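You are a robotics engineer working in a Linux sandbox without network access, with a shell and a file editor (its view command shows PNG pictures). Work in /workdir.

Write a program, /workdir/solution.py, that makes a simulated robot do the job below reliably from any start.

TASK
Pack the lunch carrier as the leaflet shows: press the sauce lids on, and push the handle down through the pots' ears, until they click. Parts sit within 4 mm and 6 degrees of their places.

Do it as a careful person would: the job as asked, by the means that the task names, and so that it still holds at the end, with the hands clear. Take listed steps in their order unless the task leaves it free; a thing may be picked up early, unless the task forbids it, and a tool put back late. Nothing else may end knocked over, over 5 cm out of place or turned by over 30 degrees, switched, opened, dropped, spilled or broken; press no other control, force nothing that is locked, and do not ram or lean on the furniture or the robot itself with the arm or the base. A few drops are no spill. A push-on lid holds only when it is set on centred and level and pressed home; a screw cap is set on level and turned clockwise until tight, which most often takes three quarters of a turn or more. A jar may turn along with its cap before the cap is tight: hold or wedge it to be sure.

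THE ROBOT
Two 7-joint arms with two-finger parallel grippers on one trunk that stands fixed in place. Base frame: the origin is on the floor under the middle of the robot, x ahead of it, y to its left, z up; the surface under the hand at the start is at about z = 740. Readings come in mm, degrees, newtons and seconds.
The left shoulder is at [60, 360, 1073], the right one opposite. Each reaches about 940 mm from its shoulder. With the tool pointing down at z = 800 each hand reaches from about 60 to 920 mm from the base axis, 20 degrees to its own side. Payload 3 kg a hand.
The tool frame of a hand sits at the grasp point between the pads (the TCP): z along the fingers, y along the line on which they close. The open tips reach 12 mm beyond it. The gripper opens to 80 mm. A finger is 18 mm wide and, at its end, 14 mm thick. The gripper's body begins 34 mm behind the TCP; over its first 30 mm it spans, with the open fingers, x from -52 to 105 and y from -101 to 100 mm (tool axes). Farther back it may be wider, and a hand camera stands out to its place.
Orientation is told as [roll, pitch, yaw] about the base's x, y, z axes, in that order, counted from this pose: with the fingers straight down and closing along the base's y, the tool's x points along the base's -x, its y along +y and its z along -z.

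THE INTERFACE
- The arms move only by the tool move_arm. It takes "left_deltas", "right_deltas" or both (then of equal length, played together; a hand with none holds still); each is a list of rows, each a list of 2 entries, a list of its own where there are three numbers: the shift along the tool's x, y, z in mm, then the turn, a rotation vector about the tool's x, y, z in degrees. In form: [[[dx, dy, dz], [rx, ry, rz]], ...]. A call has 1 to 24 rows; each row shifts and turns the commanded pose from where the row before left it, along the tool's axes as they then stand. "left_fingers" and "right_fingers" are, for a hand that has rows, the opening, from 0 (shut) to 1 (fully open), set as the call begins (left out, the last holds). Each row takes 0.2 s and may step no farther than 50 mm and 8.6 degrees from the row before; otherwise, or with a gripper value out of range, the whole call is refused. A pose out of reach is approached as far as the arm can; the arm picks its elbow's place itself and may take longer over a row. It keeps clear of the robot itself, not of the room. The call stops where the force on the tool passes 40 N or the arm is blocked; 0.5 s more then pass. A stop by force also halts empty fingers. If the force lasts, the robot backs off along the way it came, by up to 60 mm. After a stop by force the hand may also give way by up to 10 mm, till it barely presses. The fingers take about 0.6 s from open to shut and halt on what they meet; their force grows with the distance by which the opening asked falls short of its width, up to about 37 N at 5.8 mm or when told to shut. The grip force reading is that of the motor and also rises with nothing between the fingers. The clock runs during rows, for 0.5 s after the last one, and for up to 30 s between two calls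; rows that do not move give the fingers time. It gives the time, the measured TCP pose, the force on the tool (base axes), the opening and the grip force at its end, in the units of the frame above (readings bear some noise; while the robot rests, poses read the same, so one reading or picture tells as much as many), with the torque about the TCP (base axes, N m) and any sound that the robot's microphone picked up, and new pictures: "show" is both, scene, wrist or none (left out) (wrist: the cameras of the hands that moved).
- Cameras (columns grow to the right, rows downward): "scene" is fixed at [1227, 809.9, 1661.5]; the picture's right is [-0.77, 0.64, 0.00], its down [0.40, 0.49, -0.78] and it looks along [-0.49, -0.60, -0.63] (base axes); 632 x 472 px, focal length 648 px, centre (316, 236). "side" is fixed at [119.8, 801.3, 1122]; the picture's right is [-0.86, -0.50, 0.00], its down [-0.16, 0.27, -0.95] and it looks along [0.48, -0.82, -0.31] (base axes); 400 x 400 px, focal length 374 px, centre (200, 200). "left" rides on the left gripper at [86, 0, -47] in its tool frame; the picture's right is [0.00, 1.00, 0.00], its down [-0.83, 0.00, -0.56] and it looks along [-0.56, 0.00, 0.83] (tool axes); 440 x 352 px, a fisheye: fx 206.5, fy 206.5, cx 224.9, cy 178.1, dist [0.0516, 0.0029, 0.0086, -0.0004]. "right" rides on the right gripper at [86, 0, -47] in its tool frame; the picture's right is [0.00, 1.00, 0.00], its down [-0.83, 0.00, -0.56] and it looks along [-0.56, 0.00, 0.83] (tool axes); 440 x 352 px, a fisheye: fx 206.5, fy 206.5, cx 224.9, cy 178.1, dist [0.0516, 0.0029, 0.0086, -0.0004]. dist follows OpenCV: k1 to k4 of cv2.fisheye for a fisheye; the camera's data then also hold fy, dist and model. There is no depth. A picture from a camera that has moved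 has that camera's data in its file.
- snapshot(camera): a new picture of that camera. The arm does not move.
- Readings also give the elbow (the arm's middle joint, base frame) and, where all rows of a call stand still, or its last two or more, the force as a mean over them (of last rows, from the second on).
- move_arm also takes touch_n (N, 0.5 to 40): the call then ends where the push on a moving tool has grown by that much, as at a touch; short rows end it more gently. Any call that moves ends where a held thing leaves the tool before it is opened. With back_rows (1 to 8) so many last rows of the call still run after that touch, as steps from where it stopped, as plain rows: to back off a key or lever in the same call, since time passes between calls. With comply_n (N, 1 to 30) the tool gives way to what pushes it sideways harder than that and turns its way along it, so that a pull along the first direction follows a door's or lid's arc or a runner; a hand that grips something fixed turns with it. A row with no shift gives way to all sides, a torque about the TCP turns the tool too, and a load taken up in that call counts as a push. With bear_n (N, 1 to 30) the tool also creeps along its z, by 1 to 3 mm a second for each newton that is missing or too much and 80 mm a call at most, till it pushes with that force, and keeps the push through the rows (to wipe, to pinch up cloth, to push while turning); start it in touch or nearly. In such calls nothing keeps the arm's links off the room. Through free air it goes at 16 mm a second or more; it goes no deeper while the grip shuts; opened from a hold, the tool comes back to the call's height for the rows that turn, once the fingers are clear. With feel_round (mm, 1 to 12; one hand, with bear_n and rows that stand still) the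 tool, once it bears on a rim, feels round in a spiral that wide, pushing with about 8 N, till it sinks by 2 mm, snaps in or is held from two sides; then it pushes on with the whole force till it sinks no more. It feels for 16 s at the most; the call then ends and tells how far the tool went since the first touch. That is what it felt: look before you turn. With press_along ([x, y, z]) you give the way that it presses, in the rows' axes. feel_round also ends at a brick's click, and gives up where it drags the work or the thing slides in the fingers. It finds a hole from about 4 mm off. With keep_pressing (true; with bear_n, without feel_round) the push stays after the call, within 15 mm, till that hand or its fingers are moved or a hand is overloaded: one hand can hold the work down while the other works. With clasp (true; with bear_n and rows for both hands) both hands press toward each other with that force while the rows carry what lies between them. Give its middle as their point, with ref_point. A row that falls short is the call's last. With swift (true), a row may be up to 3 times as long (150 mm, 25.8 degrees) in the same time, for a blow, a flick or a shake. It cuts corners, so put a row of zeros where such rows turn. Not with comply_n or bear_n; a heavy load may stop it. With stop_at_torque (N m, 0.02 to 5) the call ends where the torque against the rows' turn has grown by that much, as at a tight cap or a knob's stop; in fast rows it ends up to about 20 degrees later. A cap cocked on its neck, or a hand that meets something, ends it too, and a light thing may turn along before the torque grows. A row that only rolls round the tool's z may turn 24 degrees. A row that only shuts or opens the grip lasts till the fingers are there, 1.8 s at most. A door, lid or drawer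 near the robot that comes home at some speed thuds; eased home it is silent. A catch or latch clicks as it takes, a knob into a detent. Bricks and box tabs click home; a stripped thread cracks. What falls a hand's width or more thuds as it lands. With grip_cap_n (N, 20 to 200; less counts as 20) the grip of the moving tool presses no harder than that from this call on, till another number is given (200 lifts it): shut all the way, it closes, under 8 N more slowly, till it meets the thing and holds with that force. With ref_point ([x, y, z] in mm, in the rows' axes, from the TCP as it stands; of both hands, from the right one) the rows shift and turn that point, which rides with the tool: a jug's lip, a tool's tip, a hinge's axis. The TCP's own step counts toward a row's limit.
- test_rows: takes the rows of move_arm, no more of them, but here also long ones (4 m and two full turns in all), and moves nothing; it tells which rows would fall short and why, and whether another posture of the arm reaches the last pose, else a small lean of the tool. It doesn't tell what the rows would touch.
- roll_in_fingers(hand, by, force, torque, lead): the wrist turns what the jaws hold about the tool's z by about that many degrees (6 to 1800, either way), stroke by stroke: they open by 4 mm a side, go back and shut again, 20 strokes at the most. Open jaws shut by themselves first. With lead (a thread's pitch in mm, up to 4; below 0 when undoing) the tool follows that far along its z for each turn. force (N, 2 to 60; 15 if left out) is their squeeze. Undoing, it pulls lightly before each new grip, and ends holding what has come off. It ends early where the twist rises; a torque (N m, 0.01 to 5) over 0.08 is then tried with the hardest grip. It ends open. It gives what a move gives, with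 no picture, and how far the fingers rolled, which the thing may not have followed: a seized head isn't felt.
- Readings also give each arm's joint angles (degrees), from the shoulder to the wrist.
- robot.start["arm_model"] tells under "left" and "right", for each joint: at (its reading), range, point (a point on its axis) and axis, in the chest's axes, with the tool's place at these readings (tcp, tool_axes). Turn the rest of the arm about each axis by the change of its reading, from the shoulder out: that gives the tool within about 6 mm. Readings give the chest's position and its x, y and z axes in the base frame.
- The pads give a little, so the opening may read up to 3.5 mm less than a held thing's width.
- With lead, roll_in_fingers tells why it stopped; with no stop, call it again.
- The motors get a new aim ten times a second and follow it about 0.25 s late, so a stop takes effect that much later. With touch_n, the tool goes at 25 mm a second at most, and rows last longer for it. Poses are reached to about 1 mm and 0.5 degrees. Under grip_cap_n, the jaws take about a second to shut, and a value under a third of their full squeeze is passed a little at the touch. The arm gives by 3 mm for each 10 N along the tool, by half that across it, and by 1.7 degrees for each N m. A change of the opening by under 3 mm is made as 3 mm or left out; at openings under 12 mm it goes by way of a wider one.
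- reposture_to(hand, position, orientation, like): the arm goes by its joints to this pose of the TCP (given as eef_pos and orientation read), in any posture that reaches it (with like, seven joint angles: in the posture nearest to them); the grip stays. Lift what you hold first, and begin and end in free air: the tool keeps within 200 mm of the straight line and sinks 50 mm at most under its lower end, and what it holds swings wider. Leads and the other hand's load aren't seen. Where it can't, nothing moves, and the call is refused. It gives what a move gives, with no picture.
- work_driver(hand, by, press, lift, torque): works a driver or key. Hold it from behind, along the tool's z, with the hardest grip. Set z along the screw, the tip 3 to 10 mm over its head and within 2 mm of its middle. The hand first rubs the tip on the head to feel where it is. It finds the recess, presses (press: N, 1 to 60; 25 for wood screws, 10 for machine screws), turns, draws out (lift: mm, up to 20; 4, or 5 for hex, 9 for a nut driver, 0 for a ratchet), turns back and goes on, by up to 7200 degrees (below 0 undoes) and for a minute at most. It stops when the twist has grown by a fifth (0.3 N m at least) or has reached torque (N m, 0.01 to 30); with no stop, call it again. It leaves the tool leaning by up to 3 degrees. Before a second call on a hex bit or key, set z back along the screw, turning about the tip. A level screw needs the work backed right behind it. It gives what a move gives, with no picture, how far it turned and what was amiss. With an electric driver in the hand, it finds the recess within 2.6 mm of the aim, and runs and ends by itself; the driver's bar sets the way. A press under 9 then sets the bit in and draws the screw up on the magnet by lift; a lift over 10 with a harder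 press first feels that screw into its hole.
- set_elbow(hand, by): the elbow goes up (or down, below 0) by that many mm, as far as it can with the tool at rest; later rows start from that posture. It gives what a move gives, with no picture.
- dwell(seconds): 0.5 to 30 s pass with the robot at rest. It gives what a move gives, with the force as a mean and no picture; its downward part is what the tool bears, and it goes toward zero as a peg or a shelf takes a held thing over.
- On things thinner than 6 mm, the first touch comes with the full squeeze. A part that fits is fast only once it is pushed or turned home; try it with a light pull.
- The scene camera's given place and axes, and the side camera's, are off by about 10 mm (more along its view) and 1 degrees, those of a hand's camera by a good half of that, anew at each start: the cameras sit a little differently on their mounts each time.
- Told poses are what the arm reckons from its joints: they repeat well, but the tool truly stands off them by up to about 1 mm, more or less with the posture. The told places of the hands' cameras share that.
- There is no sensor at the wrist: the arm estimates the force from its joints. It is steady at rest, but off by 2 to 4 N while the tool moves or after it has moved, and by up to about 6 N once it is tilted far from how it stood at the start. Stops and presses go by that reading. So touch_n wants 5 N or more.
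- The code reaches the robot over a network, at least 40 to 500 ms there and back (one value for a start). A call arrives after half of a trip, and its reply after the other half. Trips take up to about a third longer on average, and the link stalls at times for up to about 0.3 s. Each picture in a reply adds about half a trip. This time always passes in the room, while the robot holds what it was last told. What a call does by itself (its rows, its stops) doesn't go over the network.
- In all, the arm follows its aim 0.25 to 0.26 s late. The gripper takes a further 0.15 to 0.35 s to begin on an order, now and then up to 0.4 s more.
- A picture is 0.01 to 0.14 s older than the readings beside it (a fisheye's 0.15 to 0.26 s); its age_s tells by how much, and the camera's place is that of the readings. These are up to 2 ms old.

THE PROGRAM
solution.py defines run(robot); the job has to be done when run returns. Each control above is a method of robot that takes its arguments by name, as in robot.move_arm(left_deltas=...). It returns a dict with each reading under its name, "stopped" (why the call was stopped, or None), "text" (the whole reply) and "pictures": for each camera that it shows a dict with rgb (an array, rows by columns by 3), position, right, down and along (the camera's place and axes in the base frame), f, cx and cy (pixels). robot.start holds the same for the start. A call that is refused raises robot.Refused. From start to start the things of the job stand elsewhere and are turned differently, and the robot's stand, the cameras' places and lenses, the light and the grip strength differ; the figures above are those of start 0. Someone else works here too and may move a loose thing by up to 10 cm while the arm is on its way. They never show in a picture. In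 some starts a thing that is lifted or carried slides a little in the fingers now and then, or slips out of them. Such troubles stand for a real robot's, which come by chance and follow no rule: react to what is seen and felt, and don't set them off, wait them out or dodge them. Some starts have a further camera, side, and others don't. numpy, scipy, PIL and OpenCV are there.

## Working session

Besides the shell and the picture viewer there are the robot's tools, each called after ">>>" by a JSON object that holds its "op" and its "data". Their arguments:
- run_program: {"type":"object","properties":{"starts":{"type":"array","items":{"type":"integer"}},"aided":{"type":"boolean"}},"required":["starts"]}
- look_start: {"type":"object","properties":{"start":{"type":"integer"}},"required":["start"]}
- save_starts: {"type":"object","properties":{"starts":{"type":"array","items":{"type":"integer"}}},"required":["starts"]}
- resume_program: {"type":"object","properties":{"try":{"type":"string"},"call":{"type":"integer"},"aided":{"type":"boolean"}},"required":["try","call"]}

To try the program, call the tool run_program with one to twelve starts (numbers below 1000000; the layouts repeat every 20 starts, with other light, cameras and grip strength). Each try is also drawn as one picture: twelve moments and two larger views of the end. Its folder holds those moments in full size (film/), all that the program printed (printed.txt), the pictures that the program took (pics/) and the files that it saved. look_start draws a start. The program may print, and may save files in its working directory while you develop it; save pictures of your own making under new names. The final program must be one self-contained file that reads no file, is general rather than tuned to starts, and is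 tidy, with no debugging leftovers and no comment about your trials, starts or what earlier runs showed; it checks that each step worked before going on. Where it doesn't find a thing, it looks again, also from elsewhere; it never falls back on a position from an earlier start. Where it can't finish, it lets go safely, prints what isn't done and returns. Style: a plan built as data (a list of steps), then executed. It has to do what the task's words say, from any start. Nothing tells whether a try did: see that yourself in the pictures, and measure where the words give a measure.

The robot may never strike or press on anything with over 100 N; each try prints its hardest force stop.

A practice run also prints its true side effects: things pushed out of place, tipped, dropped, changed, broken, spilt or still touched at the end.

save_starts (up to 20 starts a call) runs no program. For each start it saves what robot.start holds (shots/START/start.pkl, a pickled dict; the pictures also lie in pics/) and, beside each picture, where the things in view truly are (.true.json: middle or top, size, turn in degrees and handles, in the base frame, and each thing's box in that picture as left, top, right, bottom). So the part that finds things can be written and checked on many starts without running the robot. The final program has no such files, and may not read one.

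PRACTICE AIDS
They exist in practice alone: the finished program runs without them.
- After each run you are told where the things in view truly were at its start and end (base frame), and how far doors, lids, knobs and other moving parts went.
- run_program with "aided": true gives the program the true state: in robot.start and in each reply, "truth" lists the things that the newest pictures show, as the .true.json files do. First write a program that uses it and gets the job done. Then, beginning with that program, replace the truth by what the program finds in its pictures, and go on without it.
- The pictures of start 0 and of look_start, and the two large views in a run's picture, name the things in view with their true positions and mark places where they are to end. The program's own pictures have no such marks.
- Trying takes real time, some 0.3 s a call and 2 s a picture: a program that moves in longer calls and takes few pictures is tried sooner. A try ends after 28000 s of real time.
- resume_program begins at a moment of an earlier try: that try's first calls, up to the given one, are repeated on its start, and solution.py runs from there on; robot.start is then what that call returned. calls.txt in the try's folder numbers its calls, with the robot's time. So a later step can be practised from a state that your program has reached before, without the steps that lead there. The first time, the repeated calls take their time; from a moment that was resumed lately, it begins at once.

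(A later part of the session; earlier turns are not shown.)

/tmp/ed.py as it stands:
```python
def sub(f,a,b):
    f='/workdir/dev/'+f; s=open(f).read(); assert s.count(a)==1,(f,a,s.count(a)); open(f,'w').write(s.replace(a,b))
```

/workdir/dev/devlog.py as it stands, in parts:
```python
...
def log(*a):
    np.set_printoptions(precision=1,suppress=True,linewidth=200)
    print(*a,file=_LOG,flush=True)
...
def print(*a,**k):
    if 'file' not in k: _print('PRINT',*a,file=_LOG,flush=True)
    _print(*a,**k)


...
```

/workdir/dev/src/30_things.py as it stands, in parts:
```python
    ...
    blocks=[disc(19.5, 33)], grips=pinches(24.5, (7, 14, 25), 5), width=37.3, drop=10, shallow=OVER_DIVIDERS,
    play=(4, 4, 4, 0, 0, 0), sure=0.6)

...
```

```bash
cd /workdir; for s in 1105 1114; do grep -v '^   #' runs/034_start$s/log.txt | grep "CHECK potato\|FOLLOW True blue\|TAG nudge\|PRINT\|ROLL" | head -34 | grep -B1 "CHECK\|PRINT" | grep -v '^--' | sed 's/  */ /g' | cut -c1-150; echo; done; python3 - <<'E'
import re,glob,numpy as np,collections
S=collections.defaultdict(list)
for f in glob.glob('/workdir/runs/02[6-9]*/log.txt')+glob.glob('/workdir/runs/034*/log.txt'):
    pe=None
    for l in open(f):
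        m=re.match(r'FOLLOW True.*true-est \[(.*?)\]',l)
        if m: pe=np.array(m[1].split(),float)
        m=re.match(r'CHECK (.*?) err \[(.*?)\].*true-est \[(.*?)\] tilt (\d+)',l)
        if m and pe is not None and m[1] in('potato','corn slice','sauce cup'):
            e=np.array(m[3].split(),float)
            if abs(e[2])<4 and int(m[4])<15: S[m[1]].append(np.linalg.norm((e-pe)[:2]))
for k,v in S.items(): v=np.array(v); print(k,len(v),'rms %.2f'%np.sqrt((v**2).mean()),np.percentile(v,[50,90,99,100]).round(1))
E
```

```text
FOLLOW True blue pot[ 640.7 -149.5 748. ]y90.0t0.1 moved [-0.2 -0.3] 0.0 agree 0.88 | true-est [-0.7 -0.5 0. ] tilt 0 yaw 0.0
CHECK potato err [ 3.1 -4.2 0. ]y-0.0t0.0 agree 0.78 shift [-0.4 -0.4] | true-est [-0.4 -0.2 0.1] tilt 0
FOLLOW True blue pot[ 636.7 -150.1 748. ]y91.7t0.1 moved [-3.5 -0.1] 1.8 agree 0.87 | true-est [-0.7 -0.9 0. ] tilt 0 yaw 0.3
CHECK potato err [ 1.6 -1.6 -0. ]y0.0t0.0 agree 0.82 shift [-0.9 -0.9] | true-est [0.1 0.7 0.1] tilt 0
FOLLOW True blue pot[ 636.3 -150.4 748. ]y91.7t0.1 moved [0.1 0.1] 0.0 agree 0.85 | true-est [-0.3 -0.6 0. ] tilt 0 yaw 0.3
CHECK potato err [-1.5 -3.8 0. ]y0.0t0.0 agree 0.88 shift [-0.9 -1.2] | true-est [0.7 0.3 0.1] tilt 0
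FOLLOW True blue pot[ 636.2 -150.7 748. ]y91.7t0.1 moved [-0.1 0. ] 0.0 agree 0.83 | true-est [-0.3 -0.3 0. ] tilt 0 yaw 0.3
CHECK potato err [0.1 0.2 0. ]y0.0t0.0 agree 0.93 shift [-0.7 -1.2] | true-est [ 0.6 -0.2 0.1] tilt 0
PRINT a potato into each quarter of the blue pot: the fingers missed the potato
FOLLOW True blue pot[ 636.6 -150.7 748. ]y91.5t0.1 moved [-0.1 0.1] 0.0 agree 0.88 | true-est [-0.6 -0.3 0. ] tilt 0 yaw 0.5
CHECK potato err [ 0.7 -4.6 0. ]y0.0t0.0 agree 0.86 shift [-0.9 -1.3] | true-est [ 0.2 -0.3 0.1] tilt 0
FOLLOW True blue pot[ 634.7 -150.6 748. ]y90.7t0.1 moved [-1.8 0.2] -0.8 agree 0.88 | true-est [-0.7 -0.4 0. ] tilt 0 yaw 0.3
CHECK potato err [-0.2 -0.7 0. ]y0.0t0.0 agree 0.93 shift [-1. -1.3] | true-est [0.4 0.1 0.1] tilt 0
FOLLOW True blue pot[ 634.8 -151.5 748. ]y90.5t0.1 moved [ 0.3 -0.7] -0.2 agree 0.72 | true-est [-0.9 0.5 0. ] tilt 0 yaw 0.5
CHECK potato err [ 4.3 1.6 -0. ]y0.0t0.0 agree 0.92 shift [-1. -1.2] | true-est [ 0.6 -0.1 0.2] tilt 0
FOLLOW True blue pot[ 634. -151. 748.]y90.7t0.1 moved [-0.7 0.4] 0.2 agree 0.82 | true-est [-0.1 -0. 0. ] tilt 0 yaw 0.3
CHECK potato err [-0.4 0.7 -0. ]y0.0t0.0 agree 0.90 shift [-0.9 -1. ] | true-est [ 1.1 -0.2 0.2] tilt 0
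TAG nudge right cost 123 corn slice[ 660. -173.4 797.4]y135.5t0.1 pick [ 656.5 -169.9 828.4]rpy[ 0. 7. 136.] put [ 657.6 -174.2 828.4]rpy[ 0. 7. 136.]
PRINT The lunch carrier is packed.

FOLLOW True blue pot[585.2 -46.2 747.7]y2.0t0.1 moved [0.1 0.2] -0.3 agree 0.82 | true-est [-0.1 0.2 0.3] tilt 0 yaw 0.0
CHECK potato err [-3.6 0.6 0. ]y-0.0t0.0 agree 0.85 shift [-0.1 -0.3] | true-est [0.6 1.1 0.3] tilt 0
FOLLOW True blue pot[585.3 -46.7 747.7]y2.0t0.1 moved [ 0.3 -0.2] 0.0 agree 0.81 | true-est [-0.3 0.7 0.3] tilt 0 yaw 0.0
CHECK potato err [-0.5 0.6 0. ]y-0.0t0.0 agree 0.87 shift [-0.1 -0.4] | true-est [0.1 1.3 0.3] tilt 0
FOLLOW True blue pot[585. -47.6 747.7]y2.0t0.1 moved [-0.2 -0.3] 0.0 agree 0.93 | true-est [0.1 1.6 0.3] tilt 0 yaw 0.0
CHECK potato err [-2.8 3.6 0. ]y0.0t0.0 agree 0.87 shift [ 0.1 -0.4] | true-est [1. 1.2 0.3] tilt 0
FOLLOW True blue pot[587. -47.3 747.7]y2.7t0.1 moved [1.9 0.3] 0.8 agree 0.91 | true-est [0.1 1.3 0.3] tilt 0 yaw 0.3
CHECK potato err [-1.8 0.1 0. ]y-0.0t0.0 agree 0.87 shift [ 0.5 -0.4] | true-est [0.2 0.8 0.3] tilt 0
FOLLOW True blue pot[587.6 -47.6 747.7]y2.7t0.1 moved [ 0.1 -0.2] 0.0 agree 0.87 | true-est [-0.5 1.6 0.3] tilt 0 yaw 0.3
CHECK potato err [ 3.7 -3. -0. ]y-0.0t0.0 agree 0.78 shift [0.3 0.1] | true-est [0.1 1.4 0.5] tilt 0
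FOLLOW True blue pot[587.8 -44.5 747.7]y1.7t0.1 moved [0.4 2.7] -1.0 agree 0.90 | true-est [-0.7 0.5 0.3] tilt 0 yaw 0.3
CHECK potato err [-0.6 -1. -0. ]y-0.0t0.0 agree 0.90 shift [0.5 0.4] | true-est [-0.6 1.1 0.5] tilt 0
FOLLOW True blue pot[588.1 -43.4 747.7]y1.7t0.1 moved [0.2 0.4] 0.0 agree 0.92 | true-est [-1.1 -0.6 0.3] tilt 0 yaw 0.3
CHECK potato err [ 0.5 -2.2 0. ]y-0.0t0.0 agree 0.85 shift [0.2 0.1] | true-est [-0.2 -0.4 0.5] tilt 0
TAG nudge right cost 105 corn slice[563.1 -20. 797.2]y136.7t0.1 pick [567.5 -22.4 828.2]rpy[ -0. -7. 152.] put [564.7 -21.2 828.2]rpy[ -0. -7. 137.]
PRINT a corn slice into each quarter of the yellow pot: the right hand did not arrive: stopped in row 4 (right hand): the held thing left the tool; th
TAG nudge right cost 120 corn slice[558.5 -66.2 797.1]y45.5t0.1 pick [561.9 -62.7 828.1]rpy[-0. 7. 45.] put [564.9 -65.4 828.1]rpy[-0. 7. 45.]
PRINT The lunch carrier is packed.

potato 249 rms 0.85 [0.7 1.3 1.7 1.8]
corn slice 248 rms 0.68 [0.6 1.1 1.4 1.6]
sauce cup 84 rms 0.70 [0.6 1.1 1.4 1.5]
```

```bash
cd /workdir/dev; cat > /tmp/e2.py <<'E'
import sys; sys.path.insert(0,'/tmp')
from ed import sub
sub('src/30_things.py',"    play=(4, 4, 4, 0, 0, 0), sure=0.6)","    play=(4, 4, 4, 0, 0, 0), near=2.2, sure=0.6)")
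E
python3 /tmp/e2.py; ./mk.sh; awk 'length>120' ../solution.py; cat src/10_geometry.py src/20_view.py
```

```text
"""Packs the lunch carrier as its leaflet shows.

The hands' cameras are first calibrated on the pots' rims, and all parts are found by their colours
and outlines. PLAN, at the end of this file, lists the leaflet's steps. Each part is measured again
from near, carried, set on a freshly measured place and then checked by sight or by its click.
A potato that has rolled over is first turned back onto its flat side. After a mishap the hands
are freed and the parts are sought anew. Lengths are in mm, angles in degrees.
"""

import copy
import itertools
from dataclasses import dataclass, replace

import cv2
import numpy as np
from scipy.ndimage import gaussian_filter1d
from scipy.optimize import linear_sum_assignment
from scipy.spatial.transform import Rotation

# ---------------------------------------------------------------- geometry

UP = np.array([0.0, 0.0, 1.0])
FINGERS_DOWN = np.diag([-1.0, 1.0, -1.0])


def vec(*values):
    return np.array(values, float)


def length(v):
    return np.linalg.norm(v, axis=-1)


def unit(v):
    return v / np.maximum(length(v), 1e-9)[..., None]


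def heading(degrees):
    """Level unit vector(s) at this angle from the x axis."""
    a = np.radians(degrees)
    return np.stack([np.cos(a), np.sin(a), np.zeros_like(a)], -1)


def bearing(v):
    return float(np.degrees(np.arctan2(v[1], v[0])))


def wrap(degrees, period=360.0):
    return (degrees + period / 2) % period - period / 2


def turn(rotation_vector):
    """Rotation matrix of a rotation vector given in degrees."""
    return Rotation.from_rotvec(np.array(rotation_vector, float), degrees=True).as_matrix()


def turn_of(matrix):
    return Rotation.from_matrix(matrix).as_rotvec(degrees=True)


def globe(longitude, latitude):
    """Unit vectors at these angles."""
    return heading(longitude) * np.cos(np.radians(latitude))[:, None] + UP * np.sin(np.radians(latitude))[:, None]


def angle_between(a, b):
    return float(np.degrees(np.arccos(np.clip(unit(a) @ unit(b), -1, 1))))


def swing(a, b):
    """The least rotation that takes direction a to direction b."""
    return turn(unit(np.cross(a, b)) * angle_between(a, b))


def attitude(yaw=0.0, pitch=0.0, roll=0.0):
    """Tool axes for an orientation as the robot tells it."""
    return Rotation.from_euler("xyz", [roll, pitch, yaw], degrees=True).as_matrix() @ FINGERS_DOWN


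def apart(a, b):
    """Distance between two places as seen from above."""
    return float(np.hypot(a[0] - b[0], a[1] - b[1]))


class Pose:
    """A place with three axes; `pose @ x` carries a pose or points out of its frame."""

    def __init__(self, place=(0, 0, 0), axes=np.eye(3)):
        self.place, self.axes = np.array(place, float), axes

    def __matmul__(self, other):
        if isinstance(other, Pose):
            return Pose(self @ other.place, self.axes @ other.axes)
        return other @ self.axes.T + self.place

    @property
    def inverse(self):
        return Pose(-self.place @ self.axes, self.axes.T)

    @property
    def axis(self):
        return self.axes[:, 2]

    @property
    def tilt(self):
        return angle_between(self.axis, UP)

    @property
    def yaw(self):
        return bearing(self.axes[:, 0])

    def shifted(self, shift):
        return Pose(self.place + shift, self.axes)

    def at_height(self, z):
        return Pose((*self.place[:2], z), self.axes)

    def turned(self, degrees):
        """Turned about its own axis."""
        return Pose(self.place, self.axes @ turn(UP * degrees))

    def nudged(self, change):
        """Shifted and turned in its own frame by six numbers."""
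        return self @ Pose(change[:3], turn(change[3:6]))


def upright(place, yaw=0.0):
    return Pose(place, turn(UP * yaw))


def solve(misfits, start, spread, scale):
    """Robust least squares; each unknown is expected within its `spread` of zero."""
    x, loose = start.copy(), np.flatnonzero(spread)
    for _ in range(5):
        now = misfits(x)
        slopes = np.stack([(misfits(x + 0.01 * step) - now) / 0.01 for step in np.eye(len(x))[loose]], 1)
        weighted = slopes.T * 0.5 / (1 + (now / scale) ** 2)
        firmness = 1 / spread[loose] ** 2
        x[loose] -= np.linalg.solve(weighted @ slopes + np.diag(firmness), weighted @ now + firmness * x[loose])
    return x


# ---------------------------------------------------------------- pictures

class Lens:
    """One hand's camera: its true seat, its colour balance and the shift that makes it agree with the hand."""

    WOOD = vec(140, 104, 69)

    def __init__(self):
        self.seat, self.shift = np.zeros(6), np.zeros(3)
        self.gain = np.ones(3, np.float32)

    def balance(self, views):
        rgb = np.concatenate([view.rgb[:240].reshape(-1, 3) for view in views]) + 1
        r, g, b = rgb.T
        wood = (g > 0.5 * r) & (g < 0.9 * r) & (b > 0.3 * g) & (b < 0.72 * g) & (r > 45)
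        if wood.sum() > 2000:
            self.gain = (self.WOOD / np.median(rgb[wood], 0)).astype(np.float32)


class View:
    """One picture of a hand's fisheye camera, with the hand's pose at that moment."""

    def __init__(self, picture, hand_pose, gap, lens):
        self.hand_pose, self.gap, self.lens = hand_pose, gap, lens
        self.rgb = cv2.GaussianBlur(picture["rgb"].astype(np.float32), (0, 0), 0.7)
        u, _, vt = np.linalg.svd(np.stack([picture[key] for key in ("right", "down", "along")], 1))
        self.told = Pose(picture["position"], u @ vt)
        self.focal = vec(picture["f"], picture["fy"])
        self.centre = vec(picture["cx"], picture["cy"])
        self.bend = np.append(np.array(picture["dist"], float)[::-1], 1.0)
        self.covered = np.zeros(self.rgb.shape[:2], np.uint8)
        self.reseat()

    def reseat(self):
        self.camera = self.told.nudged(self.lens.seat).shifted(self.lens.shift)

    def at(self, hand_pose):
        """The same view with the hand elsewhere; at Pose() places count in the tool's frame."""
        view = copy.copy(self)
        view.camera, view.hand_pose = hand_pose @ self.hand_pose.inverse @ self.camera, hand_pose
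        return view

    def behind(self, blocks):
        """The same view, without the parts of the picture that these blocks cover."""
        view = copy.copy(self)
        view.covered = np.zeros_like(self.covered)
        for block in blocks:
            cv2.fillConvexPoly(view.covered, cv2.convexHull(self.project(block.points).astype(np.int32)), 1)
        view.covered = cv2.dilate(view.covered, np.ones((9, 9)))
        return view

    def project(self, points):
        q = (points - self.camera.place) @ self.camera.axes
        off = np.hypot(q[..., 0], q[..., 1])
        angle = np.arctan2(off, q[..., 2])
        bent = angle * np.polyval(self.bend, np.minimum(angle, 1.4) ** 2)
        return self.centre + self.focal * q[..., :2] * (bent / np.maximum(off, 1e-9))[..., None]

    def sees(self, points, margin=2.0):
        """Which points are in the picture and not behind the hand's own fingers or body."""
        uv = self.project(points)
        seen = (uv > 2).all(-1) & (uv < vec(*self.rgb.shape[1::-1]) - 3).all(-1)
        column, row = np.moveaxis((uv * seen[..., None]).astype(int), -1, 0)
        seen &= (length(uv - self.centre) < 1.08 * self.focal[0]) & (self.covered[row, column] == 0)
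        to_tool = self.hand_pose.inverse
        eye, q = to_tool @ self.camera.place, to_tool @ points
        for x in (21.0, 9.0, 0.0, -9.0):
            part = (eye[0] - x) / np.maximum(eye[0] - q[..., 0], 1e-6)
            y, z = (eye[k] + part * (q[..., k] - eye[k]) for k in (1, 2))
            out = np.abs(y) - self.gap / 2
            finger = (z < 12 + margin) & (out > -margin) & (out < 18 - 0.35 * z + margin)
            seen &= ~((z < margin - 32 if x > 10 else finger) & (part < 1))
        return seen

    def clarity(self, points):
        """About 1 for a place seen from straight above at 300 mm; less from afar or aslant."""
        ray = self.camera.place - points
        return 300 * ray[..., 2] ** 2 / length(ray) ** 3

    def pixels(self, uv):
        """White-balanced colours at these picture places."""
        flat = uv.reshape(-1, uv.shape[-2], 2).astype(np.float32)
        rgb = cv2.remap(self.rgb, flat, None, cv2.INTER_LINEAR, borderMode=cv2.BORDER_REPLICATE)
        return rgb.reshape(uv.shape[:-1] + (3,)) * self.lens.gain + 1.0

    def colours(self, points):
        return self.pixels(self.project(points))


def darkness(rgb):
    return -0.5 * np.log(rgb.mean(-1) + 10)


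def hue(rgb):
    """Two numbers that tell a colour whatever the light's strength."""
    logs = np.log(rgb + 3)
    return logs[..., 1:] - logs[..., :2]


def like(colour):
    return lambda rgb: -length(hue(rgb) - colour)


def redness(low, high, sign=1):
    return lambda rgb: sign * 2 * np.clip(-hue(rgb)[..., 0], low, high)


def yellowness(rgb):
    return 0.5 * np.log(np.maximum(rgb[..., 1] - rgb[..., 2], 0) + 15)


def greyness(rgb):
    return -2 * np.clip(length(hue(rgb)), 0.12, 0.4)


def tint(colour, *tolerance):
    """A test of colours that gives 1 for this hue and 0 for others."""
    return lambda rgb: np.exp(-length((hue(rgb) - colour) / vec(*tolerance)) ** 4)


def black(rgb):
    return np.clip((75 - rgb.max(-1)) / 20, 0, 1) * (length(hue(rgb)) < 0.25)


# ---------------------------------------------------------------- outlines

class Sweep:
    """One side of the outline of a convex section drawn along a line or round an axis.

    `feature` maps colours to a value that falls on leaving the section; with None any
    change of colour counts as its edge.
    """

    def __init__(self, corners, along, side, feature, radial=None):
        self.corners, self.along, self.side = corners, along, side
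        self.feature, self.radial = feature, radial

    def silhouette(self, eye):
        """The outline's points as seen from `eye`, and the way out of the section at each."""
        points = self.corners.mean(1)
        for _ in range(2):
            out = unit(np.cross(points - eye, self.along))
            if self.radial is not None:
                out *= np.sign((out * self.radial).sum(-1))[:, None]
            out *= self.side
            farthest = np.einsum("nkc,nc->nk", self.corners, out).argmax(1)
            points = self.corners[np.arange(len(out)), farthest]
        return points, out


def ring(section, side, feature, count=60):
    """Outer (1) or inner (-1) outline of a section of (radius, height) corners."""
    radial, (radius, height) = heading(np.arange(count) * 360.0 / count), vec(*section).T
    corners = radial[:, None] * radius[:, None] + UP * height[:, None]
    return Sweep(corners, np.cross(UP, radial), side, feature, radial)


def oval(radius, height, wide, tall):
    return [(radius + wide * x, height + tall * z) for x, z, _ in heading(np.arange(0, 360, 7.5))]


def bar(start, end, corners, feature, count=24):
    """Both long outlines of a straight bar whose section has these corners."""
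    spine = np.linspace(start, end, count)
    along = np.tile(unit(spine[-1] - spine[0]), (count, 1))
    return [Sweep(spine[:, None] + vec(*corners), along, side, feature) for side in (1, -1)]


class Edges:
    """The edges that one view shows within `reach` pixels of a sweep's outline."""

    def __init__(self, view, sweep, pose, reach):
        self.view, self.sweep = view, sweep
        self.points, out = sweep.silhouette(pose.inverse @ view.camera.place)
        uv = view.project(pose @ self.points)
        along = unit(view.project(pose @ (self.points + 0.3 * sweep.along)) - uv)
        self.normal = along[:, ::-1] * vec(1, -1)
        self.normal *= np.sign(((view.project(pose @ (self.points + 0.3 * out)) - uv) * self.normal).sum(-1))[:, None]
        steps = np.arange(-reach - 3, reach + 3.1, 0.5)
        line = uv[:, None] + steps[:, None] * self.normal[:, None]
        rgb = sum(view.pixels(line + k * along[:, None]) for k in (-1, 0, 1)) / 3
        change, steps, rows = rgb[:, :-4] - rgb[:, 4:], steps[2:-2], np.arange(len(uv))
        if sweep.feature:
            fall = sweep.feature(rgb[:, :-4]) - sweep.feature(rgb[:, 4:])
        else:
            fall = 0.5 * length(change) / (rgb[:, 2:-2].mean(-1) + 30)
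        best = 4 + (fall * (1 - 0.5 * (steps / (reach + 1)) ** 2))[:, 4:-4].argmax(1)
        near = best[:, None] + np.arange(-4, 5)
        slope = np.einsum("nkc,nc->nk", change[rows[:, None], near], change[rows, best])
        weight = np.maximum(slope - 0.6 * slope.max(1, keepdims=True), 1e-9)
        self.found = uv + ((weight * steps[near]).sum(1) / weight.sum(1))[:, None] * self.normal
        self.visible = view.sees(pose @ self.points)
        self.good = self.visible & (fall[rows, best] > 0.05)

    def misfit(self, pose):
        """Pixels by which the outline, at this pose, lies outside the edges found."""
        return ((self.view.project(pose @ self.points) - self.found) * self.normal).sum(-1)[self.good]


def agreement(edges, pose):
    """The share of the visible outline that lies on an edge."""
    hits = sum(np.exp(-(e.misfit(pose) / 1.5) ** 2).sum() for e in edges)
    return hits / max(sum(e.visible.sum() for e in edges), 20)


def fit(outline, guess, views, spread, reaches=(12, 7, 4, 2.5, 2)):
    """Moves a pose till the outline lies on the pictures' edges; gives it and its agreement."""
    change = np.zeros(6)
    for reach in reaches:
        edges = [Edges(view, sweep, guess.nudged(change), reach) for view in views for sweep in outline]

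        def misfits(x):
            pose = guess.nudged(x)
            return np.concatenate([e.misfit(pose) for e in edges])

        change = solve(misfits, change, vec(*spread), max(0.6, reach / 5))
    pose = guess.nudged(change)
    return pose, agreement(edges, pose)


def ridge(start, end, count):
    """Points along a thin bright edge, each with the direction across it."""
    points = np.linspace(start, end, count)
    return np.stack([points, np.tile(unit(np.cross(points[-1] - points[0], UP)), (count, 1))], 1)


def fit_yaw(ridges, pose, views, within):
    """Turns a pose about its axis till its ridges lie on bright lines."""
    yaws = np.arange(-within, within + 0.1, 0.25)
    across = np.stack([ridges[:, 0] + step * ridges[:, 1] for step in (-2.6, 0, 2.6)])
    points = pose @ np.einsum("yij,snj->syni", turn(UP * yaws[:, None]), across)
    contrast = np.zeros(len(yaws))
    for view in views:
        left, middle, right = darkness(view.colours(points))
        contrast += (np.clip((left + right) / 2 - middle, -0.1, 0.1) * view.sees(points[1])).mean(1)
    return pose.turned(yaws[gaussian_filter1d(contrast, 3).argmax()])
```

```bash
cd /workdir; cp solution.py dev/final_035.py
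```

```text
(no output)
```

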